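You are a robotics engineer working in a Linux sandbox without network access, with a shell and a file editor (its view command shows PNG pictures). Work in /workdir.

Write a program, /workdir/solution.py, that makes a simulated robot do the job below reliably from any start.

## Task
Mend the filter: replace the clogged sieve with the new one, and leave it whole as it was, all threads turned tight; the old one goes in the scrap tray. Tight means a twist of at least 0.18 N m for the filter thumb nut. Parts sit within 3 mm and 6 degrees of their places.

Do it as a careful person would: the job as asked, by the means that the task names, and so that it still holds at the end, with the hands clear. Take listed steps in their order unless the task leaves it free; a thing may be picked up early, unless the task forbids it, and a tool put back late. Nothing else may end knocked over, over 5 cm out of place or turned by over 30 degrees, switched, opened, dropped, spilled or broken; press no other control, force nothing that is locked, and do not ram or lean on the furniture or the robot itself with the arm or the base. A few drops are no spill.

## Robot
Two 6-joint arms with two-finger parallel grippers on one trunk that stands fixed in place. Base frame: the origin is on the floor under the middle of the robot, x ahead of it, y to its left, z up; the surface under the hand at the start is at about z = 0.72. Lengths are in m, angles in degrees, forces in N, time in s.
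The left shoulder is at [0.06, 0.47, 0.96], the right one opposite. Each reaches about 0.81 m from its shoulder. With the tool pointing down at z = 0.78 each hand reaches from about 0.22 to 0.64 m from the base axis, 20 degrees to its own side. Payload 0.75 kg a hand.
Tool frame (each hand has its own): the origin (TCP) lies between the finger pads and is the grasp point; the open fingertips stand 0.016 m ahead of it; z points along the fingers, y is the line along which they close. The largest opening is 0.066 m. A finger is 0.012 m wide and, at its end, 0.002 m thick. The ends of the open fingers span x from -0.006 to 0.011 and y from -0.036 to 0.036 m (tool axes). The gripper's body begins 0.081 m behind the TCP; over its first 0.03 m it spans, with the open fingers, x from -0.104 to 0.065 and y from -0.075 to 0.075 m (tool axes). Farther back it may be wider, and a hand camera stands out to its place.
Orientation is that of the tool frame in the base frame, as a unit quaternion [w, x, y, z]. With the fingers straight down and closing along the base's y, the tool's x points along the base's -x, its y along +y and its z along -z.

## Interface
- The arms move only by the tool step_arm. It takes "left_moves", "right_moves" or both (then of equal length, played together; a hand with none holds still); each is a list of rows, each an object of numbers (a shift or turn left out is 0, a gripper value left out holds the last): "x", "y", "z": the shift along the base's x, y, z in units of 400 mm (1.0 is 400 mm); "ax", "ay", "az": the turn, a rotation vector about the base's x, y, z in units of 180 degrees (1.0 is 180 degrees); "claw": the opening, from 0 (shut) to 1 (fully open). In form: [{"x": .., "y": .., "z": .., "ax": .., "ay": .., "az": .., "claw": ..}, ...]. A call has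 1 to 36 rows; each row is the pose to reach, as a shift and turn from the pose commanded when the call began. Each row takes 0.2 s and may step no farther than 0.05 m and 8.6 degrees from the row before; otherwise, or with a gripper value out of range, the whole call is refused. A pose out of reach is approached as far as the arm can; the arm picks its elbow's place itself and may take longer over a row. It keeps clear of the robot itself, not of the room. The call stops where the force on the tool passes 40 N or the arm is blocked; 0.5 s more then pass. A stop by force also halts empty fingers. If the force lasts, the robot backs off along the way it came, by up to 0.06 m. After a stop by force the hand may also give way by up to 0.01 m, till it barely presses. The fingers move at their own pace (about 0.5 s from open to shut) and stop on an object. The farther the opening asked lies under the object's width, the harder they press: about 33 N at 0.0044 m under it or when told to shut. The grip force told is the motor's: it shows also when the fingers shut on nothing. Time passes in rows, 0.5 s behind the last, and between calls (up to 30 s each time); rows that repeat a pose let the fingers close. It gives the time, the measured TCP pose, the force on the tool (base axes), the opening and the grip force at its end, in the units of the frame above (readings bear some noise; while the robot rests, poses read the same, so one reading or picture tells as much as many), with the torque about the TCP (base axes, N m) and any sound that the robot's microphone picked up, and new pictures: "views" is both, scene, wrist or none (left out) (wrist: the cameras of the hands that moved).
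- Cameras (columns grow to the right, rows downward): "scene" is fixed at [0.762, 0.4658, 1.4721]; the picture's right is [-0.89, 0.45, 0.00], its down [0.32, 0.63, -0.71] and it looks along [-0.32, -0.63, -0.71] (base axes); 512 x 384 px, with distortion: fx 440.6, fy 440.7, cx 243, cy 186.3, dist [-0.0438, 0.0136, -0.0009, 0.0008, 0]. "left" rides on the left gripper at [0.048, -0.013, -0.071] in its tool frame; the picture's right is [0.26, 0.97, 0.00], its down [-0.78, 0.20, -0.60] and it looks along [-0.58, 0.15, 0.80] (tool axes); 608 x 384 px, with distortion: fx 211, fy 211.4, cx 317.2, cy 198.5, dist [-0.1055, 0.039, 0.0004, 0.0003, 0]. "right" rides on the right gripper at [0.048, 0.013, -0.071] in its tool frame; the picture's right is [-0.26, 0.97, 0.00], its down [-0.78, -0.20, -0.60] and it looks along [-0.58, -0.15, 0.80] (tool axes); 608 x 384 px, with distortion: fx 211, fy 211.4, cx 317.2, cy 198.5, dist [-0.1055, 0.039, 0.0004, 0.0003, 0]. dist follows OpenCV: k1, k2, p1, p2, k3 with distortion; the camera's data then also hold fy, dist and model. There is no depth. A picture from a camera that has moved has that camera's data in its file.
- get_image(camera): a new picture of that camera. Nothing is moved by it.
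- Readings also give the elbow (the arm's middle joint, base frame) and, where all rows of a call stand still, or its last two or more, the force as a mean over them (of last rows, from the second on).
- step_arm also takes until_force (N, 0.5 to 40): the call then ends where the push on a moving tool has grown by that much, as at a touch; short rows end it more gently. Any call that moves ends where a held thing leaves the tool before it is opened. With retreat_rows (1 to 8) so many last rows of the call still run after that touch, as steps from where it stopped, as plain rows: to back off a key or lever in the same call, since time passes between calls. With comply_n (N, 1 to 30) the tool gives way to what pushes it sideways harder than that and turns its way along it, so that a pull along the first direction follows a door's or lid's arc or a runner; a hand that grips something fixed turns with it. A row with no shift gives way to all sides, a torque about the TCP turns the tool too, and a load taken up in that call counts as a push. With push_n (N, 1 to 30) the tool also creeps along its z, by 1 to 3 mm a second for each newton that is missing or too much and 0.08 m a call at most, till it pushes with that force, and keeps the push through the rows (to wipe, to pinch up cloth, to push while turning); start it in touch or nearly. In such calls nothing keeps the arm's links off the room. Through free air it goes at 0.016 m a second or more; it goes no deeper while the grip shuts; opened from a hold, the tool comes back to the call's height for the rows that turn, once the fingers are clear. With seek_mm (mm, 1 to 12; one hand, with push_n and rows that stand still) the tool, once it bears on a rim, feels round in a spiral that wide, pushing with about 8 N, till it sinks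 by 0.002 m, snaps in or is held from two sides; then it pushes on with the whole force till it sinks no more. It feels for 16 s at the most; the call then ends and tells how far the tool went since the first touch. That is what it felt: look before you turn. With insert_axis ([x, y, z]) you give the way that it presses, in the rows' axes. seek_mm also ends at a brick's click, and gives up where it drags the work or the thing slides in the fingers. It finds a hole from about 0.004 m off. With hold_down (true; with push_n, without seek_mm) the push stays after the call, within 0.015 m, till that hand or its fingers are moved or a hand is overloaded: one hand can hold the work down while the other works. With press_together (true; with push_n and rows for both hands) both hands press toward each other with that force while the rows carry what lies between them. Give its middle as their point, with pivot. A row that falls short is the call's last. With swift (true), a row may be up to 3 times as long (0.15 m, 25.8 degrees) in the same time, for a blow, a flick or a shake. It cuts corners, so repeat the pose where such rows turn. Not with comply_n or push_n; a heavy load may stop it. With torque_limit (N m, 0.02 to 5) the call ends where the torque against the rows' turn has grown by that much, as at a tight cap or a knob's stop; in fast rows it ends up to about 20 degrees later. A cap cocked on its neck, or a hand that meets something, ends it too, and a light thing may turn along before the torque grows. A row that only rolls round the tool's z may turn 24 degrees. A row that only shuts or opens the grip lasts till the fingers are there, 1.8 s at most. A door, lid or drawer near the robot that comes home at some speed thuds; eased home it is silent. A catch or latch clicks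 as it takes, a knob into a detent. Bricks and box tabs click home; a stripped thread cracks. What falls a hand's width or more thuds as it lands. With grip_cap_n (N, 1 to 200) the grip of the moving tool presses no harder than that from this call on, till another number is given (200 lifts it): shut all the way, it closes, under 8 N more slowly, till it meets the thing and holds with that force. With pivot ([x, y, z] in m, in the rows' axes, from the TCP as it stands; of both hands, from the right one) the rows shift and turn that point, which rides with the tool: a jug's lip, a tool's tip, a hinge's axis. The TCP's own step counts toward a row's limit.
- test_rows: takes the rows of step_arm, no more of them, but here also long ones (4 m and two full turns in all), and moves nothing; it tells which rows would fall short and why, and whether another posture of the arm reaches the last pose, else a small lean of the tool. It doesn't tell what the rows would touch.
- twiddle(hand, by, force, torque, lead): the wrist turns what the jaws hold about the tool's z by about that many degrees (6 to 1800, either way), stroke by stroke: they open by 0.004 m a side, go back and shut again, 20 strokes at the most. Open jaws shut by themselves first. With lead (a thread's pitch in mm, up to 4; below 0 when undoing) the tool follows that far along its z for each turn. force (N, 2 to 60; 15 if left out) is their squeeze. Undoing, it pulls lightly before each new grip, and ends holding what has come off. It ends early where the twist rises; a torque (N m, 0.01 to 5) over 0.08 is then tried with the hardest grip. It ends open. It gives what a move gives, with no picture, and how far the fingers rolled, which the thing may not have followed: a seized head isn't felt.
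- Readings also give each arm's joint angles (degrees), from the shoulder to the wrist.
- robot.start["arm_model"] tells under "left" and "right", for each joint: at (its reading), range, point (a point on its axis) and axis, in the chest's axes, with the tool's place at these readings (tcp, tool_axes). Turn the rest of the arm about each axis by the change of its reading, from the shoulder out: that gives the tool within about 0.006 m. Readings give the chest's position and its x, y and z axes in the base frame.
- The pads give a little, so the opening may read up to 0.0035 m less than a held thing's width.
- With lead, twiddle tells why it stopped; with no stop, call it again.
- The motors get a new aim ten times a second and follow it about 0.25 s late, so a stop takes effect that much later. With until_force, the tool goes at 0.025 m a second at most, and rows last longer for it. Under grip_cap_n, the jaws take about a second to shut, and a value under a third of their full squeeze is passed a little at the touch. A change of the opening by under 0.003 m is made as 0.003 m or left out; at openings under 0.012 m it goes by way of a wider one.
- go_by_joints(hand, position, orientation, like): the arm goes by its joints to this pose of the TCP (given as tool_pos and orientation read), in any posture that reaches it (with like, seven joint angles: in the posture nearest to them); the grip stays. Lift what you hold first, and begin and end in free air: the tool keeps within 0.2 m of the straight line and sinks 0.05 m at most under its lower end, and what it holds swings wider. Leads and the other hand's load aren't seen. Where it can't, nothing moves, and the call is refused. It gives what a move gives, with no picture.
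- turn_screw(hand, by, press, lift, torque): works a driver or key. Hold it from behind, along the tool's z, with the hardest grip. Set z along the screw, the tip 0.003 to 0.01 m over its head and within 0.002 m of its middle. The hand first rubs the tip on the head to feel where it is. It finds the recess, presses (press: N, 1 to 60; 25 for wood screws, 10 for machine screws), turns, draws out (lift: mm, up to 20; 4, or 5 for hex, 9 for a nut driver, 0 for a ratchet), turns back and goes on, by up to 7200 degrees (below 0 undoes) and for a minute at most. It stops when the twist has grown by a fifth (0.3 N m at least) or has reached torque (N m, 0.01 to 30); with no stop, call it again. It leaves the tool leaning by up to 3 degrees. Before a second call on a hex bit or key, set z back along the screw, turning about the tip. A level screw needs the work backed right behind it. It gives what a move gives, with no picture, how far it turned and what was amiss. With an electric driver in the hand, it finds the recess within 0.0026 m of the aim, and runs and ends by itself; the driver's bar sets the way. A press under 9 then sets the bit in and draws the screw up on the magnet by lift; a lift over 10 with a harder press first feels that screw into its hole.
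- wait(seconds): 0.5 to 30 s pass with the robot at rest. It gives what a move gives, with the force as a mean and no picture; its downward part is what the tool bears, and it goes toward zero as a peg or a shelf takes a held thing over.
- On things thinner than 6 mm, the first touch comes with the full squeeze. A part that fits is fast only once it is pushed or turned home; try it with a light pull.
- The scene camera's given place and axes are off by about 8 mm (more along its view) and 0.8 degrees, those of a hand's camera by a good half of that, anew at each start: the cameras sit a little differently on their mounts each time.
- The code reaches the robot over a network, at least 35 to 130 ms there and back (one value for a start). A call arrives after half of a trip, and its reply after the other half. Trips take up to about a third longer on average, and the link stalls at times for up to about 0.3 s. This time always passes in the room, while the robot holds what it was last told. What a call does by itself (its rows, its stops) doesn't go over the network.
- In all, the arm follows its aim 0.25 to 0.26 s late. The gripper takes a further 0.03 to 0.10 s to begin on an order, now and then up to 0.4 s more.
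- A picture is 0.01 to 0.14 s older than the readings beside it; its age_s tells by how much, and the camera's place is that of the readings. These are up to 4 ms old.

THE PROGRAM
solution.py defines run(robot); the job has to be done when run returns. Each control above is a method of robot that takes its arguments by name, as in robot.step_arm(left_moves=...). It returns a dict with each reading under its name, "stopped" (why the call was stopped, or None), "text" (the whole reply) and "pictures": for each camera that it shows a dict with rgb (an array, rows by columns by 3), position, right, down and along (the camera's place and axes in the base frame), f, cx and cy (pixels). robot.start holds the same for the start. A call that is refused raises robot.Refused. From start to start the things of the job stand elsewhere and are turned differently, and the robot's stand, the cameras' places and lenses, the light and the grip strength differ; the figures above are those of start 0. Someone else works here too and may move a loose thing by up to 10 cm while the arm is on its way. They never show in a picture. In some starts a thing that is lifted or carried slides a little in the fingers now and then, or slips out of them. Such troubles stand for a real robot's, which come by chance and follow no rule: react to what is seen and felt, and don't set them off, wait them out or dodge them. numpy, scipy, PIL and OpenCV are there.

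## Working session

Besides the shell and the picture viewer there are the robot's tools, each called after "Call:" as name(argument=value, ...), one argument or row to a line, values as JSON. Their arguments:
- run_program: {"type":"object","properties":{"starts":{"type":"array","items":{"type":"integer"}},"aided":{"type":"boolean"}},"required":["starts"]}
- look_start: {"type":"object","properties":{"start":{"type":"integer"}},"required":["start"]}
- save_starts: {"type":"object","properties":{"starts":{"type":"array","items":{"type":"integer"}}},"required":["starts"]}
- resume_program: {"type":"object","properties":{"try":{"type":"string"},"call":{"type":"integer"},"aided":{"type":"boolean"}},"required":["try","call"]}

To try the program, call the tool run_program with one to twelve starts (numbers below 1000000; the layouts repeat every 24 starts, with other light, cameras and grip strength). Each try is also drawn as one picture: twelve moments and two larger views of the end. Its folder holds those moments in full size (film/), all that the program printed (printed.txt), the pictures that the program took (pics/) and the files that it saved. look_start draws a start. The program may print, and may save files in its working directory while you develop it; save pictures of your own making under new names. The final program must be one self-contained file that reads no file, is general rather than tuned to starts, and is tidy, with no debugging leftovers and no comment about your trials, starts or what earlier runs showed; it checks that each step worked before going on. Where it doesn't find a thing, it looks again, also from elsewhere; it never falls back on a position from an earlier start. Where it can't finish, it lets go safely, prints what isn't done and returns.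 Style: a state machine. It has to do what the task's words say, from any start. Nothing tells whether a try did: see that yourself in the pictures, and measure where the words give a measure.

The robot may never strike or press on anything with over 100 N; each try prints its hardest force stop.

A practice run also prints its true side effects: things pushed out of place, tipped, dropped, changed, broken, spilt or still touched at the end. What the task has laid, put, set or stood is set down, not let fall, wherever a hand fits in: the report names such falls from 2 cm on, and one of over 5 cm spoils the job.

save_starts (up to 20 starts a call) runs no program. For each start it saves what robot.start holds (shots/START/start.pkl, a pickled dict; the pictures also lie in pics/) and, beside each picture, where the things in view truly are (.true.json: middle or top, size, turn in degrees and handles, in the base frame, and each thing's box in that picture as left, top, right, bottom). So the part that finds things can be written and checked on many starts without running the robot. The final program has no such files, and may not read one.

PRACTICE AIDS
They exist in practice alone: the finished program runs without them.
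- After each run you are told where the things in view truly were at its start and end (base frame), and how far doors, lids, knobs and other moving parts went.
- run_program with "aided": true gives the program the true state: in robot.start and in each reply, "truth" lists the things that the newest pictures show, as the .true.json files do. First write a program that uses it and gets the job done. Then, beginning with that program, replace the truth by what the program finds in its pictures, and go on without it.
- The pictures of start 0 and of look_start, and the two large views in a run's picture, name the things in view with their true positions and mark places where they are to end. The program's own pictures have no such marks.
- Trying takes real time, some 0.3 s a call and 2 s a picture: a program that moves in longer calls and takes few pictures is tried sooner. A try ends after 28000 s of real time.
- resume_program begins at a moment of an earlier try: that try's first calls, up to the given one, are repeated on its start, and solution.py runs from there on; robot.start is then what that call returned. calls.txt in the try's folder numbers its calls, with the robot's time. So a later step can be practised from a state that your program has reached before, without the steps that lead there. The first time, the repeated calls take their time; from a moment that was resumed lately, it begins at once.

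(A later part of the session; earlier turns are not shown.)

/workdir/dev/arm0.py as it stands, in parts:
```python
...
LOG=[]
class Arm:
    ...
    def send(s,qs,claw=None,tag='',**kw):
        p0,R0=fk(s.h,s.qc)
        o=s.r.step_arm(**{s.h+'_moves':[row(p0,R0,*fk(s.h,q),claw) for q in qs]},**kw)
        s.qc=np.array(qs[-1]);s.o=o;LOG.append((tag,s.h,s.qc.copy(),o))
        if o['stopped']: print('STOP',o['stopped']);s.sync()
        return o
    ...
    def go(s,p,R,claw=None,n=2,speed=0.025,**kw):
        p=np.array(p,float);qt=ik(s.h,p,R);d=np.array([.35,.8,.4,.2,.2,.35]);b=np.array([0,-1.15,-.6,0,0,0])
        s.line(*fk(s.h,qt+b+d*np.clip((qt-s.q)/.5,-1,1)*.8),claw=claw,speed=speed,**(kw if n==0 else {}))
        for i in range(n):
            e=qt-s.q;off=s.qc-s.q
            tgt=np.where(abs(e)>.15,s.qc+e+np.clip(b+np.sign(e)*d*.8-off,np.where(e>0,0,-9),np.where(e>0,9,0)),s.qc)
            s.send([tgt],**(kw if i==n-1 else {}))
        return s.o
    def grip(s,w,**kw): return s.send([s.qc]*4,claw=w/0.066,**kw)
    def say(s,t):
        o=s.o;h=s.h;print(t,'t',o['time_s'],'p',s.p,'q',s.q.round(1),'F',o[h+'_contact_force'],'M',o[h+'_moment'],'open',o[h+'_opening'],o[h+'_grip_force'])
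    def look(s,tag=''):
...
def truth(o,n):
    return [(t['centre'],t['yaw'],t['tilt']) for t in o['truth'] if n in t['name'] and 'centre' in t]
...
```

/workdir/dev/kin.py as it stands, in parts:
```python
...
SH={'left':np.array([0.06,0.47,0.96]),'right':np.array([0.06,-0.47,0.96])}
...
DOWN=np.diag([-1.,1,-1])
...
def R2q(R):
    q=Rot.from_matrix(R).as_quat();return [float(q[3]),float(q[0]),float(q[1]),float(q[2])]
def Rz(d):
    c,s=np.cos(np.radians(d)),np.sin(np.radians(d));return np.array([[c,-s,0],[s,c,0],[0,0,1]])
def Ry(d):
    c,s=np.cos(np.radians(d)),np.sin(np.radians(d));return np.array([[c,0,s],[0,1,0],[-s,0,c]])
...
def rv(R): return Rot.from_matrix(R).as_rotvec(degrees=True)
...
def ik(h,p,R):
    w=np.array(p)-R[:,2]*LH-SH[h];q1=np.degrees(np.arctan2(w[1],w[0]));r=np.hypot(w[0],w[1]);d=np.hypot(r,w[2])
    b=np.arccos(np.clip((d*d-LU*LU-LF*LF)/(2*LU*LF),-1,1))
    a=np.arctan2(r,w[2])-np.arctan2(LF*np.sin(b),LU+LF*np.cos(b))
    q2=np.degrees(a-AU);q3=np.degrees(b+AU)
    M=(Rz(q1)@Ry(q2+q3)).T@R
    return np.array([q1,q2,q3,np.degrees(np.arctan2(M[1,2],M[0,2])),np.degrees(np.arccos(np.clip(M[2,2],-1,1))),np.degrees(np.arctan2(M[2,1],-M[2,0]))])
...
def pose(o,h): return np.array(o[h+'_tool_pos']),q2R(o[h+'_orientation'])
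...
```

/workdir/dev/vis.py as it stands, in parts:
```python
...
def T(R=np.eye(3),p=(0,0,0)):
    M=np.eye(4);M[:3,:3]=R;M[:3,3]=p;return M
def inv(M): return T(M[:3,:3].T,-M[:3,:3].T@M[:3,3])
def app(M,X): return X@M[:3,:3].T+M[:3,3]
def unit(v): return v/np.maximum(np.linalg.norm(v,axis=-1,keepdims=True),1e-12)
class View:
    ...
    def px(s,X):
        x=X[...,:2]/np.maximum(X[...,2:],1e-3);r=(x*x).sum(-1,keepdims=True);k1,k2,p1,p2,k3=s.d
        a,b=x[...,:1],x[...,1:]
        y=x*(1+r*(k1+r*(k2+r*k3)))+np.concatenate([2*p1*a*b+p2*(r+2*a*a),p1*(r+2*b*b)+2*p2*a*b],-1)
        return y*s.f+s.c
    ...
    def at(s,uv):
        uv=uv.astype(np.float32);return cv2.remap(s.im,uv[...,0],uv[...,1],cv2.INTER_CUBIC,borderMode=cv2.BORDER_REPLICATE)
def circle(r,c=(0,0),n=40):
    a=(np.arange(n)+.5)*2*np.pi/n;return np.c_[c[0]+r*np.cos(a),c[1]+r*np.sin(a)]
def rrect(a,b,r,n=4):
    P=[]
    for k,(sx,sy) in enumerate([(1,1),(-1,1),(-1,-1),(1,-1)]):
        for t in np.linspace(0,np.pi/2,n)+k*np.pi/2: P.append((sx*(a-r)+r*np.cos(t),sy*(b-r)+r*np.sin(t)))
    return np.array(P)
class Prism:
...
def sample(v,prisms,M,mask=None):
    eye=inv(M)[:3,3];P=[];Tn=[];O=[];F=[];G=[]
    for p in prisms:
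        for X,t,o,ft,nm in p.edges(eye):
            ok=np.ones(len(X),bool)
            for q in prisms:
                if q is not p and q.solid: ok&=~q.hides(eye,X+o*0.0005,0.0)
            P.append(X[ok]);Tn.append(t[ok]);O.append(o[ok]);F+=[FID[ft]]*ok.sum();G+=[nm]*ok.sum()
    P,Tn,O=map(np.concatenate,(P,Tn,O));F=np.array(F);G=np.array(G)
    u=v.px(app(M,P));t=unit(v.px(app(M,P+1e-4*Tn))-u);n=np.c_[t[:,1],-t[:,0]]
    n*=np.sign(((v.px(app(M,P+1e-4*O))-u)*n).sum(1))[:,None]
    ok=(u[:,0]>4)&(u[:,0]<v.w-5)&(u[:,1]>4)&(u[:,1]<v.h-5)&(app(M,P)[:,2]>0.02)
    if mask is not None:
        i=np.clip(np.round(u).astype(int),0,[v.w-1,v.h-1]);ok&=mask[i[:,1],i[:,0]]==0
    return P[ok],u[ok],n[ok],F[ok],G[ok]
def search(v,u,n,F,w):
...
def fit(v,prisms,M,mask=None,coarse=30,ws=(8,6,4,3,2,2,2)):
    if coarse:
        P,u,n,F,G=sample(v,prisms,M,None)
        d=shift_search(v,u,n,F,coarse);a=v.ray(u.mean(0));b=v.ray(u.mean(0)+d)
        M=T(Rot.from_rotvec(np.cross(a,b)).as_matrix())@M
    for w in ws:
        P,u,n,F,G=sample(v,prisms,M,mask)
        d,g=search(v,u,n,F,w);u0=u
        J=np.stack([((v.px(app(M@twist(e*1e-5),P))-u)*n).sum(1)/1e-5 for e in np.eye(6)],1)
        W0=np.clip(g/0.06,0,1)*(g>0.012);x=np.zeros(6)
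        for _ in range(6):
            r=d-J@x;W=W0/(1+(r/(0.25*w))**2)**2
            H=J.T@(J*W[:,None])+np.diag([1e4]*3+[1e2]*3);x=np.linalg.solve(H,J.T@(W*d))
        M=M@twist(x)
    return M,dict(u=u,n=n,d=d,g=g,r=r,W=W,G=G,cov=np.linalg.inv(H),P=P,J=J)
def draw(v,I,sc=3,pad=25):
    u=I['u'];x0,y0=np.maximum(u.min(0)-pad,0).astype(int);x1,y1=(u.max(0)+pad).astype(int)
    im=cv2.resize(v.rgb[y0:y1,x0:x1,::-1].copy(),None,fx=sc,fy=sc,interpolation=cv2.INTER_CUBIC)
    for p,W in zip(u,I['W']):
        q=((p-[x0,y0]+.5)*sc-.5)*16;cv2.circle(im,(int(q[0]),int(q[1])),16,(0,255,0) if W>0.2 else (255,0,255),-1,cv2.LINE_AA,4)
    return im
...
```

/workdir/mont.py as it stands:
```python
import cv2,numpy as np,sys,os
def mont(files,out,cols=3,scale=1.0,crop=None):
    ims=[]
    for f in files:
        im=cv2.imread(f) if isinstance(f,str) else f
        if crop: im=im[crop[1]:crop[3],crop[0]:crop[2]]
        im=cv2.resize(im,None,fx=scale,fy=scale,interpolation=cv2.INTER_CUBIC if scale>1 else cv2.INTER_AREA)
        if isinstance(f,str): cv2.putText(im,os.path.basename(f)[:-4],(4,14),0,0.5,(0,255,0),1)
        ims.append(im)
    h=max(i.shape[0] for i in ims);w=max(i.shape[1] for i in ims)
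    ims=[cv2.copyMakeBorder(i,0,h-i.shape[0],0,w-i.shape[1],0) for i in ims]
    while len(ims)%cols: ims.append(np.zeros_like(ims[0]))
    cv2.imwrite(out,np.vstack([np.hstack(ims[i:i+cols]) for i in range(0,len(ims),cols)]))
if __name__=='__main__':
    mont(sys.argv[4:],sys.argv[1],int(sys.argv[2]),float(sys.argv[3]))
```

Call:
run_program(
  starts=[13],
  aided=true,
)

```text
start 13: the program ran to its end; ended at 98 s after 71 calls; force stops 0; side effects: none; picture: runs/006_start13/film.png
truly, at the start (base frame, m): filter housing middle [0.385, -0.124, 0.78], turned -130.0 degrees; new sieve middle [0.542, 0.103, 0.755], turned -132.0 degrees; baffle ring middle [0.377, -0.117, 0.775], turned -130.0 degrees; filter dome middle [0.377, -0.117, 0.782], turned -130.0 degrees; clamp bar middle [0.377, -0.117, 0.81], turned -130.0 degrees; filter thumb nut middle [0.415, -0.071, 0.823], turned -130.0 degrees; filter thumb nut middle [0.339, -0.164, 0.823], turned -130.0 degrees; scrap tray top [0.251, -0.247, 0.732], turned -132.0 degrees; filter service board middle [0.381, -0.074, 0.724], turned -132.0 degrees; scrap tray middle [0.251, -0.247, 0.74], turned -132.0 degrees; filter leaflet middle [0.616, -0.279, 0.853], turned -131.0 degrees
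truly, at the end (base frame, m): filter housing middle [0.378, -0.122, 0.78], turned -125.0 degrees; new sieve middle [0.542, 0.103, 0.755], turned -132.0 degrees; baffle ring middle [0.368, -0.116, 0.775], turned -125.0 degrees; filter dome middle [0.369, -0.116, 0.782], turned -125.0 degrees; clamp bar middle [0.369, -0.116, 0.81], turned -124.0 degrees; filter thumb nut middle [0.403, -0.067, 0.823], turned -125.0 degrees; filter thumb nut middle [0.335, -0.165, 0.83], turned -93.0 degrees; scrap tray top [0.251, -0.247, 0.732], turned -132.0 degrees; filter service board middle [0.381, -0.074, 0.724], turned -132.0 degrees; scrap tray middle [0.251, -0.247, 0.74], turned -132.0 degrees; filter leaflet middle [0.616, -0.279, 0.853], turned -131.0 degrees
252 [([0.334, -0.165, 0.826], 42.0, 0)] [([0.378, -0.122, 0.78], -125.0, 0)]
gripped t 57.0 p [ 0.3369 -0.1651  0.8356] q [ 47.9  24.1 101.5  -0.4  57.  160.5] F [0.0, 1.4, 4.5] M [-0.5, -0.24, -0.01] open 0.0257 33.3
   [ 0.337  -0.165   0.8356] [1.1, 3.4, 6.6] [-0.37, -0.1, -0.14] 0.0255 [([0.335, -0.165, 0.827], 61.0, 0)] [([0.378, -0.122, 0.78], -125.0, 0)]
   [ 0.3374 -0.1648  0.835 ] [3.5, 4.3, 1.4] [-0.36, 0.26, -0.11] 0.0248 [([0.335, -0.165, 0.827], 138.0, 0)] [([0.378, -0.122, 0.78], -125.0, 0)]
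   [ 0.3362 -0.1638  0.8349] [-4.7, -3.3, 0.7] [0.1, -0.66, -0.09] 0.0252 [([0.335, -0.165, 0.827], -111.0, 0)] [([0.378, -0.122, 0.78], -125.0, 0)]
   [ 0.3362 -0.1652  0.8351] [-5.7, -3.6, -0.3] [-0.33, -0.22, -0.13] 0.0252 [([0.335, -0.165, 0.828], -3.0, 0)] [([0.378, -0.122, 0.781], -125.0, 0)]
gripped t 71.6 p [ 0.3364 -0.167   0.8405] q [ 47.7  23.5 101.4  -0.3  58.  160.6] F [-5.6, -5.9, -0.2] M [-0.12, -0.31, 0.01] open 0.0258 32.9
   [ 0.337  -0.1667  0.8405] [-2.0, -0.9, 2.1] [-0.28, -0.11, -0.15] 0.0253 [([0.335, -0.165, 0.828], 14.0, 0)] [([0.378, -0.122, 0.78], -125.0, 0)]
   [ 0.3393 -0.1654  0.8401] [6.7, 6.5, 3.2] [-0.51, 0.23, -0.12] 0.0248 [([0.335, -0.165, 0.828], 92.0, 0)] [([0.378, -0.122, 0.78], -125.0, 0)]
   [ 0.3369 -0.1631  0.8398] [-0.3, 1.9, -0.6] [-0.01, -0.51, -0.07] 0.0253 [([0.335, -0.165, 0.828], -156.0, 0)] [([0.378, -0.122, 0.78], -125.0, 0)]
   [ 0.3357 -0.1657  0.8407] [-2.7, -1.4, 5.0] [-0.55, 0.09, -0.19] 0.0252 [([0.335, -0.165, 0.829], -48.0, 0)] [([0.378, -0.122, 0.78], -125.0, 0)]
gripped t 86.3 p [ 0.3369 -0.1661  0.8459] q [ 47.7  22.7 101.4  -0.   58.1 160.5] F [-3.3, -3.7, 1.8] M [-0.23, -0.11, -0.06] open 0.0252 33.2
   [ 0.3374 -0.166   0.8459] [-0.8, -0.6, 3.8] [-0.15, 0.11, -0.13] 0.0252 [([0.335, -0.165, 0.829], -30.0, 0)] [([0.378, -0.122, 0.78], -125.0, 0)]
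   [ 0.3386 -0.1653  0.8453] [5.2, 5.5, 3.7] [-0.39, 0.28, -0.15] 0.0248 [([0.335, -0.165, 0.829], 47.0, 0)] [([0.378, -0.122, 0.78], -125.0, 0)]
   [ 0.3371 -0.1637  0.8451] [-2.3, -2.2, 0.1] [-0.01, 0.01, -0.08] 0.0252 [([0.335, -0.165, 0.829], 158.0, 0)] [([0.378, -0.122, 0.78], -125.0, 0)]
   [ 0.3362 -0.1657  0.8459] [-6.0, -3.8, 0.7] [-0.32, -0.17, -0.14] 0.025 [([0.335, -0.165, 0.83], -93.0, 0)] [([0.378, -0.122, 0.78], -125.0, 0)]
[([0.403, -0.067, 0.823], -125.0, 0), ([0.335, -0.165, 0.83], -93.0, 0)]
up t 98.0 p [ 0.338  -0.1624  0.8723] q [  47.4   20.6   98.9    1.1   62.7 -160. ] F [6.2, 8.1, -2.0] M [-0.13, 0.06, -0.04] open 0.043 0.1
```

```bash
cd /workdir/runs; cat $(ls -d */ | tail -1)printed.txt
```

```text
gripped t 13.6 p [ 0.3395 -0.1656  0.8344] q [ 47.9  24.2 101.5  -1.   56.5 160.6] F [-5.5, -7.0, 1.6] M [0.04, -0.17, 0.06] open 0.0267 33.5
   [ 0.3408 -0.1652  0.8345] [-2.5, -3.7, 0.7] [-0.28, -0.15, -0.25] 0.0255 [([0.339, -0.164, 0.823], -121.0, 0)] [([0.385, -0.124, 0.78], -130.0, 0)]
   [ 0.3435 -0.1633  0.8339] [7.3, 7.8, 2.2] [-0.52, 0.37, -0.16] 0.0252 [([0.339, -0.164, 0.824], -42.0, 0)] [([0.385, -0.124, 0.78], -130.0, 0)]
   [ 0.3399 -0.1601  0.8339] [-2.4, -1.5, -0.1] [0.03, -0.43, -0.07] 0.0253 [([0.339, -0.164, 0.824], 69.0, 0)] [([0.385, -0.124, 0.78], -130.0, 0)]
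   [ 0.3385 -0.1638  0.834 ] [-2.8, -2.7, 0.4] [-0.43, -0.25, -0.18] 0.0252 [([0.339, -0.164, 0.824], 178.0, 0)] [([0.385, -0.124, 0.78], -130.0, 0)]
gripped t 28.1 p [ 0.3392 -0.1656  0.8416] q [ 47.8  23.  102.   -0.9  56.4 160.7] F [-4.0, -5.8, 0.1] M [-0.03, -0.31, 0.14] open 0.0253 32.7
   [ 0.3404 -0.1663  0.8417] [1.3, -0.3, 0.6] [-0.13, 0.11, -0.13] 0.0252 [([0.338, -0.164, 0.825], -166.0, 0)] [([0.385, -0.124, 0.78], -130.0, 0)]
   [ 0.344  -0.1638  0.8408] [7.1, 6.2, 0.7] [-0.45, 0.07, -0.09] 0.0248 [([0.338, -0.164, 0.825], -88.0, 0)] [([0.385, -0.124, 0.78], -130.0, 0)]
   [ 0.3396 -0.1593  0.8411] [3.1, 4.7, -1.1] [0.17, 0.02, -0.1] 0.025 [([0.338, -0.164, 0.825], 23.0, 0)] [([0.385, -0.124, 0.78], -130.0, 0)]
   [ 0.3371 -0.1647  0.8421] [-6.1, -5.1, -0.3] [-0.22, -0.09, -0.14] 0.0248 [([0.338, -0.164, 0.826], 132.0, 0)] [([0.385, -0.124, 0.78], -130.0, 0)]
gripped t 42.5 p [ 0.3366 -0.1683  0.8346] q [ 47.8  23.4 102.9  -0.7  55.5 160.6] F [-3.9, -5.0, 1.7] M [-0.09, -0.41, 0.08] open 0.0253 33.1
   [ 0.3386 -0.1693  0.8347] [-0.3, -3.5, 1.5] [-0.04, 0.09, -0.18] 0.0252 [([0.338, -0.163, 0.825], 100.0, 0)] [([0.385, -0.124, 0.78], -130.0, 0)]
   [ 0.3456 -0.1647  0.8341] [12.5, 12.2, -0.3] [-0.46, 0.23, -0.15] 0.025 [([0.338, -0.163, 0.826], -179.0, 0)] [([0.385, -0.124, 0.78], -130.0, 0)]
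   [ 0.3357 -0.158   0.8339] [1.4, 5.6, 0.7] [0.26, 0.01, -0.12] 0.0252 [([0.334, -0.165, 0.826], -67.0, 0)] [([0.378, -0.122, 0.78], -125.0, 0)]
   [ 0.3309 -0.1671  0.8343] [-5.2, -4.0, 5.3] [-0.25, -0.05, -0.18] 0.0252 [([0.334, -0.165, 0.826], 42.0, 0)] [([0.378, -0.122, 0.78], -125.0, 0)]
gripped t 57.0 p [ 0.3369 -0.1651  0.8356] q [ 47.9  24.1 101.5  -0.4  57.  160.5] F [0.0, 1.4, 4.5] M [-0.5, -0.24, -0.01] open 0.0257 33.3
   [ 0.337  -0.165   0.8356] [1.1, 3.4, 6.6] [-0.37, -0.1, -0.14] 0.0255 [([0.335, -0.165, 0.827], 61.0, 0)] [([0.378, -0.122, 0.78], -125.0, 0)]
   [ 0.3374 -0.1648  0.835 ] [3.5, 4.3, 1.4] [-0.36, 0.26, -0.11] 0.0248 [([0.335, -0.165, 0.827], 138.0, 0)] [([0.378, -0.122, 0.78], -125.0, 0)]
   [ 0.3362 -0.1638  0.8349] [-4.7, -3.3, 0.7] [0.1, -0.66, -0.09] 0.0252 [([0.335, -0.165, 0.827], -111.0, 0)] [([0.378, -0.122, 0.78], -125.0, 0)]
   [ 0.3362 -0.1652  0.8351] [-5.7, -3.6, -0.3] [-0.33, -0.22, -0.13] 0.0252 [([0.335, -0.165, 0.828], -3.0, 0)] [([0.378, -0.122, 0.781], -125.0, 0)]
gripped t 71.6 p [ 0.3364 -0.167   0.8405] q [ 47.7  23.5 101.4  -0.3  58.  160.6] F [-5.6, -5.9, -0.2] M [-0.12, -0.31, 0.01] open 0.0258 32.9
   [ 0.337  -0.1667  0.8405] [-2.0, -0.9, 2.1] [-0.28, -0.11, -0.15] 0.0253 [([0.335, -0.165, 0.828], 14.0, 0)] [([0.378, -0.122, 0.78], -125.0, 0)]
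   [ 0.3393 -0.1654  0.8401] [6.7, 6.5, 3.2] [-0.51, 0.23, -0.12] 0.0248 [([0.335, -0.165, 0.828], 92.0, 0)] [([0.378, -0.122, 0.78], -125.0, 0)]
   [ 0.3369 -0.1631  0.8398] [-0.3, 1.9, -0.6] [-0.01, -0.51, -0.07] 0.0253 [([0.335, -0.165, 0.828], -156.0, 0)] [([0.378, -0.122, 0.78], -125.0, 0)]
   [ 0.3357 -0.1657  0.8407] [-2.7, -1.4, 5.0] [-0.55, 0.09, -0.19] 0.0252 [([0.335, -0.165, 0.829], -48.0, 0)] [([0.378, -0.122, 0.78], -125.0, 0)]
gripped t 86.3 p [ 0.3369 -0.1661  0.8459] q [ 47.7  22.7 101.4  -0.   58.1 160.5] F [-3.3, -3.7, 1.8] M [-0.23, -0.11, -0.06] open 0.0252 33.2
   [ 0.3374 -0.166   0.8459] [-0.8, -0.6, 3.8] [-0.15, 0.11, -0.13] 0.0252 [([0.335, -0.165, 0.829], -30.0, 0)] [([0.378, -0.122, 0.78], -125.0, 0)]
   [ 0.3386 -0.1653  0.8453] [5.2, 5.5, 3.7] [-0.39, 0.28, -0.15] 0.0248 [([0.335, -0.165, 0.829], 47.0, 0)] [([0.378, -0.122, 0.78], -125.0, 0)]
   [ 0.3371 -0.1637  0.8451] [-2.3, -2.2, 0.1] [-0.01, 0.01, -0.08] 0.0252 [([0.335, -0.165, 0.829], 158.0, 0)] [([0.378, -0.122, 0.78], -125.0, 0)]
   [ 0.3362 -0.1657  0.8459] [-6.0, -3.8, 0.7] [-0.32, -0.17, -0.14] 0.025 [([0.335, -0.165, 0.83], -93.0, 0)] [([0.378, -0.122, 0.78], -125.0, 0)]
[([0.403, -0.067, 0.823], -125.0, 0), ([0.335, -0.165, 0.83], -93.0, 0)]
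up t 98.0 p [ 0.338  -0.1624  0.8723] q [  47.4   20.6   98.9    1.1   62.7 -160. ] F [6.2, 8.1, -2.0] M [-0.13, 0.06, -0.04] open 0.043 0.1
```

```bash
cd /workdir; cat > solution.py <<'EOF'
import sys,pickle
sys.path.insert(0,'/workdir/dev')
from arm0 import *
def roll(a,to,**kw):
    n=max(1,int(np.ceil(abs(to-a.qc[5])/22)));q0=a.qc.copy();qs=[]
    for i in range(1,n+1):
        q=q0.copy();q[5]+=(to-q0[5])*i/n;qs.append(q)
    return a.send(qs+[qs[-1]],**kw)
def run(robot):
  try:
    c,yaw,_=truth(robot.start,'dome')[0];c=np.array(c);u=Rz(yaw)[:,0]
    h='right' if c[1]<0.05 else 'left';g='left' if h=='right' else 'right'
    robot.go_by_joints(hand=g,position=[0.35,0.35 if g=='left' else -0.35,1.0],orientation=R2q(DOWN))
    a=Arm(robot,h)
    d=c-SH[h];az=np.degrees(np.arctan2(d[1],d[0]));f=Rz(az)[:,0];l=Rz(az)[:,1]
    R=Rz(az)@DOWN
    a.go([c[0],c[1],0.93],R,1.0,views='wrist',tag='hi')
    a.go([c[0],c[1],0.885],R,1.0)
    for r in (0,55,110,165,80,-20,-70,-120,-165,-90,0): roll(a,r,views='wrist',tag='roll')
    for df,dl,z,lean,yw in [(-.05,0,.87,0,0),(.02,0,.87,12,0),(0,.04,.87,0,50),(0,-.04,.87,0,-50),(-.03,0,.92,20,0),(-.02,0,.86,-12,0),(-.02,0,.87,0,0),(-.02,0,.89,0,0),(-.02,0,.87,0,0),(-.02,.01,.87,0,0),(-.02,0,.87,0,0),(-.02,-.01,.87,0,0),(-.02,0,.87,0,0)]:
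        p=c+df*f+dl*l;p[2]=z
        a.go(p,Rz(az)@Ry(-lean)@Rz(yw)@DOWN,views='wrist',tag='pose')
    b=np.array(truth(robot.start,'sieve')[0][0]);p=c+(b-c)*0.5-0.04*f;p[2]=0.88
    if np.hypot(*(p-SH[h])[:2])>.58: p=c+Rz(az+90)[:,0]*0.13-0.06*f;p[2]=.88
    a.go(p,R)
    for w in (.066,.05,.035,.02,.01,0): a.grip(w,views='wrist',tag='open')
  finally: pickle.dump(LOG,open('log.pkl','wb'))
EOF
```

```text
(no output)
```

Call:
run_program(
  starts=[13,20,16],
  aided=true,
)

```text
start 13: the program ran to its end; ended at 77 s after 66 calls; force stops 0; side effects: none; picture: runs/007_start13/film.png
truly, at the start (base frame, m): filter housing middle [0.385, -0.124, 0.78], turned -130.0 degrees; new sieve middle [0.542, 0.103, 0.755], turned -132.0 degrees; baffle ring middle [0.377, -0.117, 0.775], turned -130.0 degrees; filter dome middle [0.377, -0.117, 0.782], turned -130.0 degrees; clamp bar middle [0.377, -0.117, 0.81], turned -130.0 degrees; filter thumb nut middle [0.415, -0.071, 0.823], turned -130.0 degrees; filter thumb nut middle [0.339, -0.164, 0.823], turned -130.0 degrees; scrap tray top [0.251, -0.247, 0.732], turned -132.0 degrees; filter service board middle [0.381, -0.074, 0.724], turned -132.0 degrees; scrap tray middle [0.251, -0.247, 0.74], turned -132.0 degrees; filter leaflet middle [0.616, -0.279, 0.853], turned -131.0 degrees
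truly, at the end (base frame, m): filter housing middle [0.385, -0.124, 0.78], turned -130.0 degrees; new sieve middle [0.542, 0.103, 0.755], turned -132.0 degrees; baffle ring middle [0.377, -0.117, 0.775], turned -130.0 degrees; filter dome middle [0.377, -0.117, 0.782], turned -130.0 degrees; clamp bar middle [0.377, -0.117, 0.81], turned -130.0 degrees; filter thumb nut middle [0.415, -0.071, 0.823], turned -130.0 degrees; filter thumb nut middle [0.339, -0.164, 0.823], turned -130.0 degrees; scrap tray top [0.251, -0.247, 0.732], turned -132.0 degrees; filter service board middle [0.381, -0.074, 0.724], turned -132.0 degrees; filter leaflet middle [0.616, -0.279, 0.853], turned -131.0 degrees; scrap tray middle [0.251, -0.247, 0.74], turned -132.0 degrees

start 20: the program ran to its end; ended at 81 s after 66 calls; force stops 0; side effects: none; picture: runs/007_start20/film.png
truly, at the start (base frame, m): filter housing middle [0.378, -0.059, 0.78], turned -143.0 degrees; new sieve middle [0.586, 0.119, 0.755], turned -135.0 degrees; baffle ring middle [0.372, -0.051, 0.775], turned -143.0 degrees; filter dome middle [0.372, -0.051, 0.782], turned -143.0 degrees; clamp bar middle [0.372, -0.051, 0.81], turned -143.0 degrees; filter thumb nut middle [0.42, -0.015, 0.823], turned -143.0 degrees; filter thumb nut middle [0.324, -0.087, 0.823], turned -143.0 degrees; scrap tray top [0.279, -0.217, 0.732], turned -135.0 degrees; filter service board middle [0.417, -0.051, 0.724], turned -135.0 degrees; scrap tray middle [0.279, -0.217, 0.74], turned -135.0 degrees
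truly, at the end (base frame, m): filter housing middle [0.378, -0.059, 0.78], turned -143.0 degrees; new sieve middle [0.586, 0.119, 0.755], turned -135.0 degrees; baffle ring middle [0.372, -0.051, 0.775], turned -143.0 degrees; filter dome middle [0.372, -0.051, 0.782], turned -143.0 degrees; clamp bar middle [0.372, -0.051, 0.81], turned -143.0 degrees; filter thumb nut middle [0.42, -0.015, 0.823], turned -143.0 degrees; filter thumb nut middle [0.324, -0.087, 0.823], turned -143.0 degrees; scrap tray top [0.279, -0.217, 0.732], turned -135.0 degrees; filter service board middle [0.417, -0.051, 0.724], turned -135.0 degrees; scrap tray middle [0.279, -0.217, 0.74], turned -135.0 degrees

start 16: the program ran to its end; ended at 78 s after 66 calls; force stops 0; side effects: none; picture: runs/007_start16/film.png
truly, at the start (base frame, m): filter housing middle [0.469, 0.127, 0.78], turned -85.0 degrees; new sieve middle [0.404, 0.4, 0.755], turned -88.0 degrees; baffle ring middle [0.458, 0.126, 0.775], turned -85.0 degrees; filter dome middle [0.458, 0.126, 0.782], turned -85.0 degrees; clamp bar middle [0.458, 0.126, 0.81], turned -85.0 degrees; filter thumb nut middle [0.454, 0.186, 0.823], turned -85.0 degrees; filter thumb nut middle [0.463, 0.066, 0.823], turned -85.0 degrees; scrap tray top [0.442, -0.054, 0.732], turned -88.0 degrees; scrap tray middle [0.442, -0.054, 0.74], turned -88.0 degrees; filter service board middle [0.413, 0.16, 0.724], turned -88.0 degrees
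truly, at the end (base frame, m): filter housing middle [0.469, 0.127, 0.78], turned -85.0 degrees; new sieve middle [0.404, 0.4, 0.755], turned -88.0 degrees; baffle ring middle [0.458, 0.126, 0.775], turned -85.0 degrees; filter dome middle [0.458, 0.126, 0.782], turned -85.0 degrees; clamp bar middle [0.458, 0.126, 0.81], turned -85.0 degrees; filter thumb nut middle [0.454, 0.186, 0.823], turned -85.0 degrees; filter thumb nut middle [0.463, 0.066, 0.823], turned -85.0 degrees; scrap tray top [0.442, -0.054, 0.732], turned -88.0 degrees; filter service board middle [0.413, 0.16, 0.724], turned -88.0 degrees; filter leaflet middle [0.762, 0.297, 0.853], turned -90.0 degrees; scrap tray middle [0.442, -0.054, 0.74], turned -88.0 degrees
```

```bash
cd /workdir; ls runs; python3 -c "
import pickle,sys
from mont import *
L=pickle.load(open('runs/007_start13/log.pkl','rb'))
ims=[o['pictures'][h]['rgb'][:,:,::-1] for t,h,q,o in L if t=='open']
g=lambda a:(255*(a/255.)**0.55).astype(np.uint8)
mont([g(ims[i])[110:384,100:550] for i in (0,2,3,5)],'tmp/a.png',2,2.1)"
```

```text
003_start0
004_start13
005_start13
006_start13
007_start13
007_start16
007_start20
```

View /workdir/tmp/a.png

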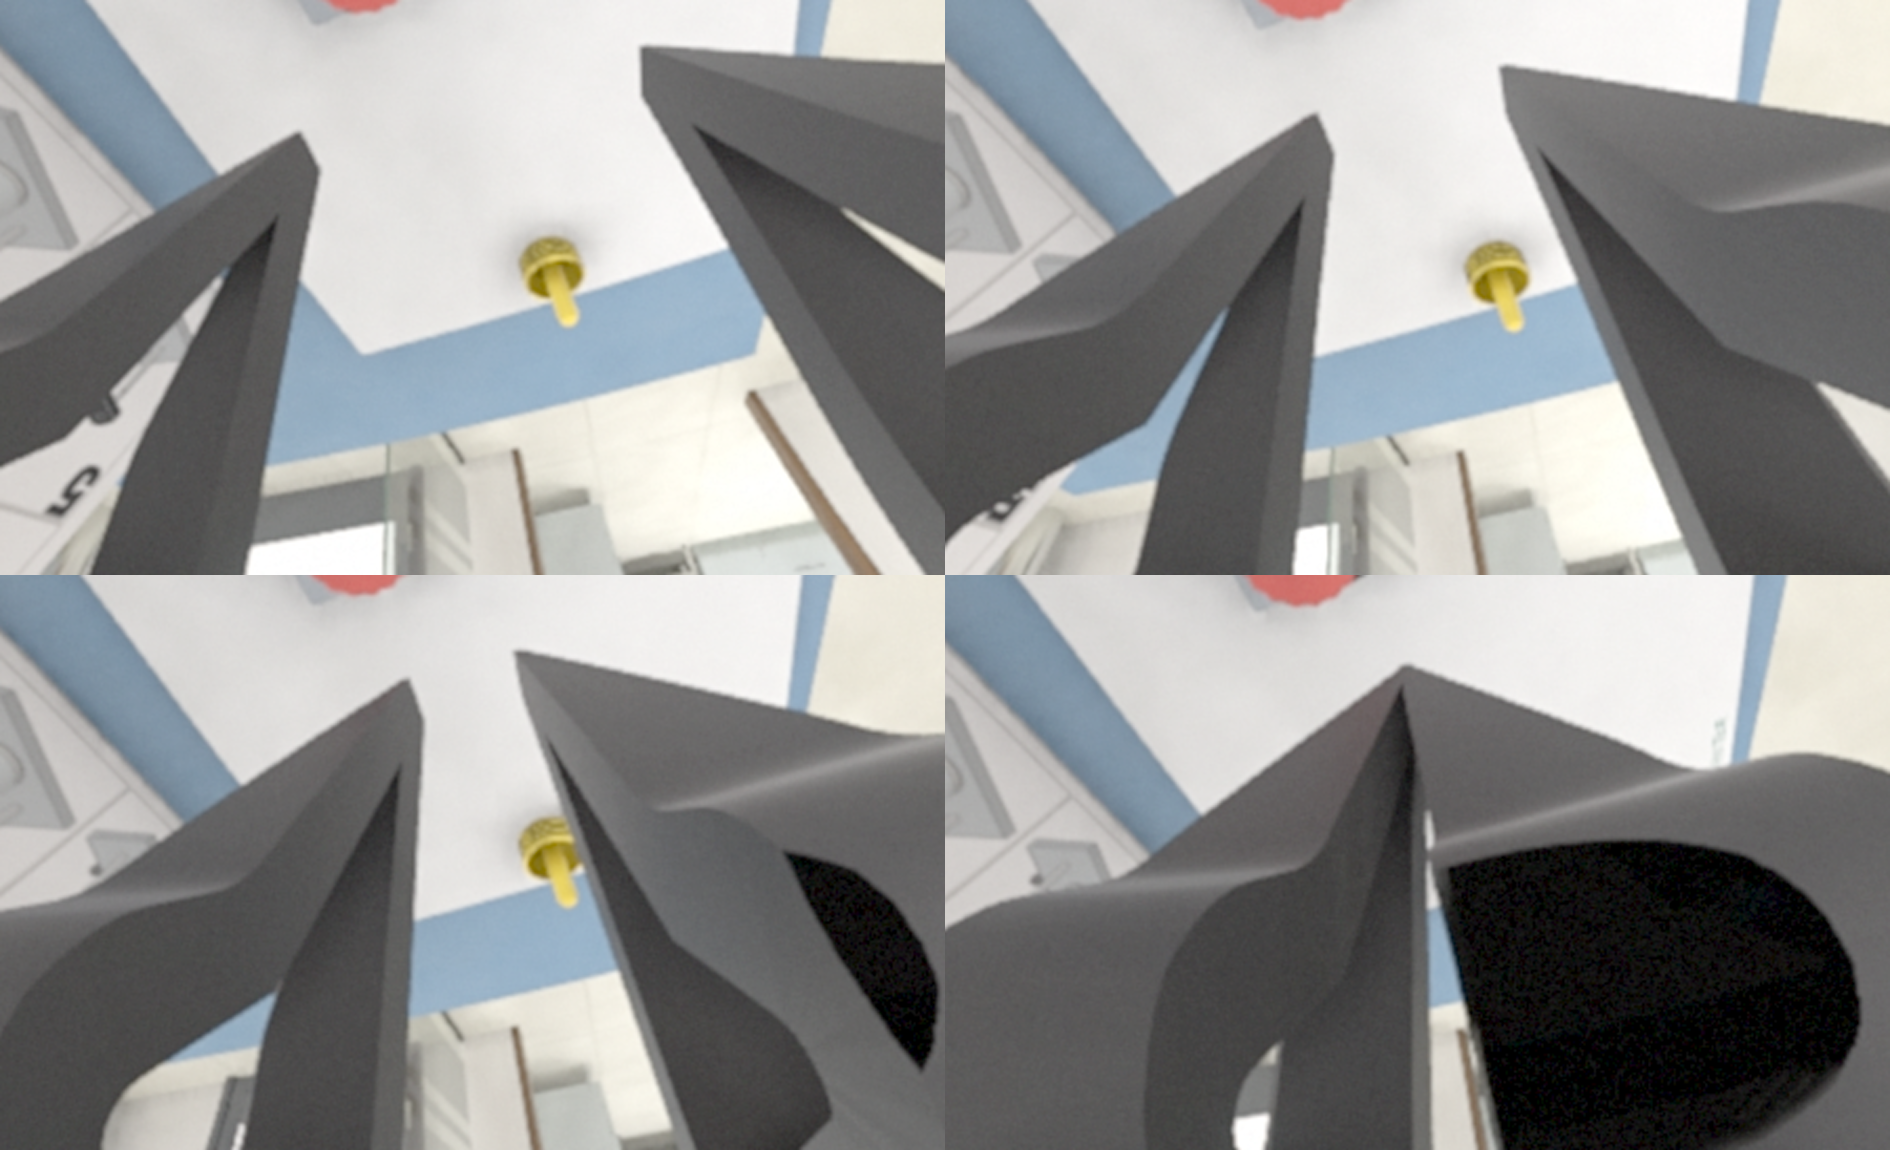

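```bash
cd /workdir; python3 - <<'EOF'
import re
s=open('dev/vis.py').read()
s=s.replace("return P[ok],u[ok],n[ok],F[ok],G[ok]","sample.O=O[ok];return P[ok],u[ok],n[ok],F[ok],G[ok]")
s=s.replace("cov=np.linalg.inv(H),P=P,J=J)","cov=np.linalg.inv(H),P=P,J=J,O=sample.O)")
open('dev/vis.py','w').write(s)
EOF
cat > dev/a3.py <<'EOF'
import sys;sys.path[:0]=['/workdir/dev','/workdir']
from vis import *
from mont import mont
def model():
    m=[Prism(rrect(.085,.045,.002,2),0,.014,far='dark',name='plate'),
       Prism(rrect(.075,.016,.010),.076,.088,far='dark',foot='dark',name='bar'),
       Prism(circle(.0105),.088,.092,far='light',name='knob'),
       Prism(circle(.0295),.014,.016,foot='dark',near='light',name='gasket'),
       Prism(circle(.0285),.016,.070,name='dome')]
    m[3].foot=None;m[3].near=None
    for s in(-1,1):
        m.append(Prism(circle(.0135,(s*.06,0)),.092,.103,far='red',foot='red',side='red',name='nut'))
        m.append(Prism(circle(.0035,(s*.06,0)),.014,.076,name='stud'))
    return m
def fmask(v,h,w,C=None):
    C=T(np.array([[-.26,.97,0],[-.78,-.2,-.6],[-.58,-.15,.8]]).T,[.048,.013,-.071]) if h=='right' else T(np.array([[.26,.97,0],[-.78,.2,-.6],[-.58,.15,.8]]).T,[.048,-.013,-.071])
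    m=np.zeros((v.h,v.w),np.uint8)
    for s in(-1,1):
        V=np.array([[x*(.008+k*.028),s*(w/2-.001+y*(.004+k*.022)),.018-k*.06] for x in(-1,1) for y in(0,1) for k in(0,.5,1)])
        cv2.fillConvexPoly(m,cv2.convexHull(v.px(app(inv(C),V)).clip(-2000,2000).astype(np.int32)),1)
    return cv2.dilate(m,np.ones((13,13),np.uint8))
def bundle(res):
    names=sorted({g for v,M,I in res for g in I['G']});K=len(names);A=np.zeros((2*K,2*K));b=np.zeros(2*K);cnt=np.zeros(K)
    for v,M,I in res:
        u=v.px(app(M,I['P']));f=lambda D:((v.px(app(M,I['P']+D*1e-5))-u)*I['n']).sum(1)/1e-5
        jo=f(unit(I['O']));jz=f(np.array([0,0,1.]));B=np.zeros((len(u),2*K));k=np.array([names.index(g) for g in I['G']]);i=np.arange(len(u))
        B[i,2*k]=jo;B[i,2*k+1]=jz;W=np.clip(I['g']/.06,0,1)*(I['g']>.012)/(1+(I['r']/1.)**2)**2;J=I['J'];Hi=np.linalg.inv(J.T@(J*W[:,None])+np.eye(6)*1e-3);JB=J.T@(B*W[:,None])
        A+=B.T@(B*W[:,None])-JB.T@Hi@JB;b+=B.T@(W*I['r'])-JB.T@Hi@(J.T@(W*I['r']));np.add.at(cnt,k,W)
    x=np.linalg.solve(A+np.eye(2*K)*3e6,b)
    for i,n in enumerate(names): print('%-14s do %.2f dz %.2f n %d'%(n,x[2*i]*1e3,x[2*i+1]*1e3,cnt[i]))
if __name__=='__main__':
  res=[];ims=[]
  for run in ('007_start13','007_start20','007_start16'):
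    log=pickle.load(open(f'/workdir/runs/{run}/log.pkl','rb'))
    th=[t for t in log[2][3]['truth'] if 'dome' in t['name']][0];H=T(Rz(th['yaw']),th['centre'][:2]+[.728]);E=np.eye(4)
    for tag,h,qc,o in log:
        if tag not in('hi','roll','pose') or not o['pictures']: continue
        v=View(o['pictures'][h]);mask=fmask(v,h,o[h+'_opening'])
        M,I=fit(v,model(),inv(v.read)@H,mask,coarse=25,ws=(8,6,4,3,3,3,3))
        C=H@inv(M);p,R=pose(o,h);tool=C@inv(v.read)@T(R,p)
        print(tag,ik(h,p,R).round(0),'dcam',((C[:3,3]-v.read[:3,3])*1e3).round(1),'rot',rv(C[:3,:3]@v.read[:3,:3].T).round(1),(I['W']>.2).mean().round(2))
        res.append((v,M,I))
        if len(res)%8==3: ims.append(draw(v,I,2))
  bundle([r for r in res if (r[2]['W']>.2).mean()>.5])
  mont(ims[:9],'/workdir/tmp/a.png',3)
EOF
python3 dev/a3.py | cut -c1-120 | awk 'NR<=25||NR>72'
```

```text
hi [48. 26. 79. -0. 75. -0.] dcam [ 4.6  0.6 -4.7] rot [ 3.5  3.2 -5.9] 0.86
roll [48. 29. 83. -0. 68. -0.] dcam [-10.6  12.4  -8.7] rot [-1.6 -4.6 -6.2] 0.43
roll [48. 29. 83. -1. 69. 55.] dcam [6.8 0.7 0.3] rot [ 1.5  2.9 -6.6] 0.72
roll [ 48.  29.  82.  -2.  70. 110.] dcam [  5.2 -10.5  -2.8] rot [ 3.   3.6 -6.5] 0.77
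roll [ 48.  30.  81.  -1.  71. 165.] dcam [ -2.7 -11.2  -4.4] rot [ 3.3  3.3 -6.4] 0.74
roll [48. 30. 82. -2. 69. 81.] dcam [ 7.7 -7.8 -2.2] rot [ 2.9  3.4 -6.5] 0.71
roll [ 48.  30.  83.  -0.  69. -20.] dcam [10.6  0.8  3.9] rot [-1.3  2.5  1. ] 0.21
roll [ 48.  30.  83.   1.  70. -71.] dcam [ 0.5  1.1 -6.2] rot [ 3.3  4.6 -6.4] 0.63
roll [  48.   30.   81.    0.   71. -120.] dcam [-7.5 -2.  -5.9] rot [ 2.5  2.9 -6.4] 0.76
roll [  48.   30.   81.   -1.   72. -165.] dcam [ -5.9 -13.3  -5.8] rot [ 5.   3.2 -7.1] 0.71
roll [ 48.  30.  81.   0.  70. -91.] dcam [-5.9  2.2 -6.1] rot [ 2.3  2.8 -6.3] 0.6
roll [48. 30. 83. -0. 68. -1.] dcam [3.9 5.4 7.3] rot [-1.3  2.7 -1.5] 0.16
pose [48. 21. 99. -0. 60.  0.] dcam [-9.3 14.1 -3.6] rot [-2.4 -2.7 -7.5] 0.54
pose [48. 27. 91. -0. 51.  0.] dcam [-6.7 11.7 -4.8] rot [-1.1 -3.9 -6.7] 0.58
pose [ 53.  30.  83.   0.  67. -46.] dcam [ 0.2  1.6 -1. ] rot [-0.3  3.  -1.1] 0.16
pose [43. 30. 84. -0. 66. 45.] dcam [-7.  -8.5 -2. ] rot [ 0.7 -6.9 -0.6] 0.15
pose [ 48.  10. 107.   0.  43.  -0.] dcam [-16.3  19.1  -8.8] rot [-1.7 -5.5 -6.6] 0.41
pose [48. 34. 78. -0. 79.  0.] dcam [-8.1  9.9 -8.4] rot [-2.  -3.8 -6.4] 0.39
pose [48. 26. 91. -0. 64. -0.] dcam [-10.8  13.8  -4.1] rot [-2.5 -3.6 -7. ] 0.49
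pose [48. 24. 89. -0. 67.  0.] dcam [ 4.8  2.3 -3.3] rot [ 2.8  3.2 -6.6] 0.64
pose [48. 25. 90.  0. 64. -0.] dcam [-6.2 14.4 -3.3] rot [-2.8 -2.2 -7.1] 0.34
pose [49. 26. 90.  0. 64.  1.] dcam [-1.   7.9 -2.4] rot [ 0.3  1.1 -7.3] 0.49
pose [48. 26. 90.  0. 64.  0.] dcam [-10.3  13.7  -3.7] rot [-2.1 -3.3 -6.9] 0.5
pose [47. 26. 90. -0. 64. -1.] dcam [-16.6  20.   -5.6] rot [-4.8 -6.7 -6.9] 0.48
pose [48. 26. 90. -0. 63.  0.] dcam [-7.5 11.3 -7.7] rot [-1.5 -3.4 -5.5] 0.37
pose [-41.  35.  74.  -0.  71.   0.] dcam [-5.1 -9.9  0.5] rot [-3.1 -0.   2.7] 0.69
pose [-42.  35.  74.  -0.  71.  -1.] dcam [-5.1 -9.9  0.6] rot [-3.2 -0.1  2.6] 0.68
pose [-41.  35.  74.   0.  71.   0.] dcam [-4.9 -9.7  0.3] rot [-3.2 -0.   2.6] 0.7
bar.far        do -0.11 dz -0.31 n 3143
bar.foot       do -0.19 dz 1.29 n 675
knob.far       do 0.22 dz -1.10 n 1033
nut.far        do 0.11 dz -0.73 n 1512
nut.foot       do 0.13 dz 0.60 n 919
nut.side       do 0.13 dz -0.00 n 427
plate.far      do -0.08 dz 0.25 n 2517
```

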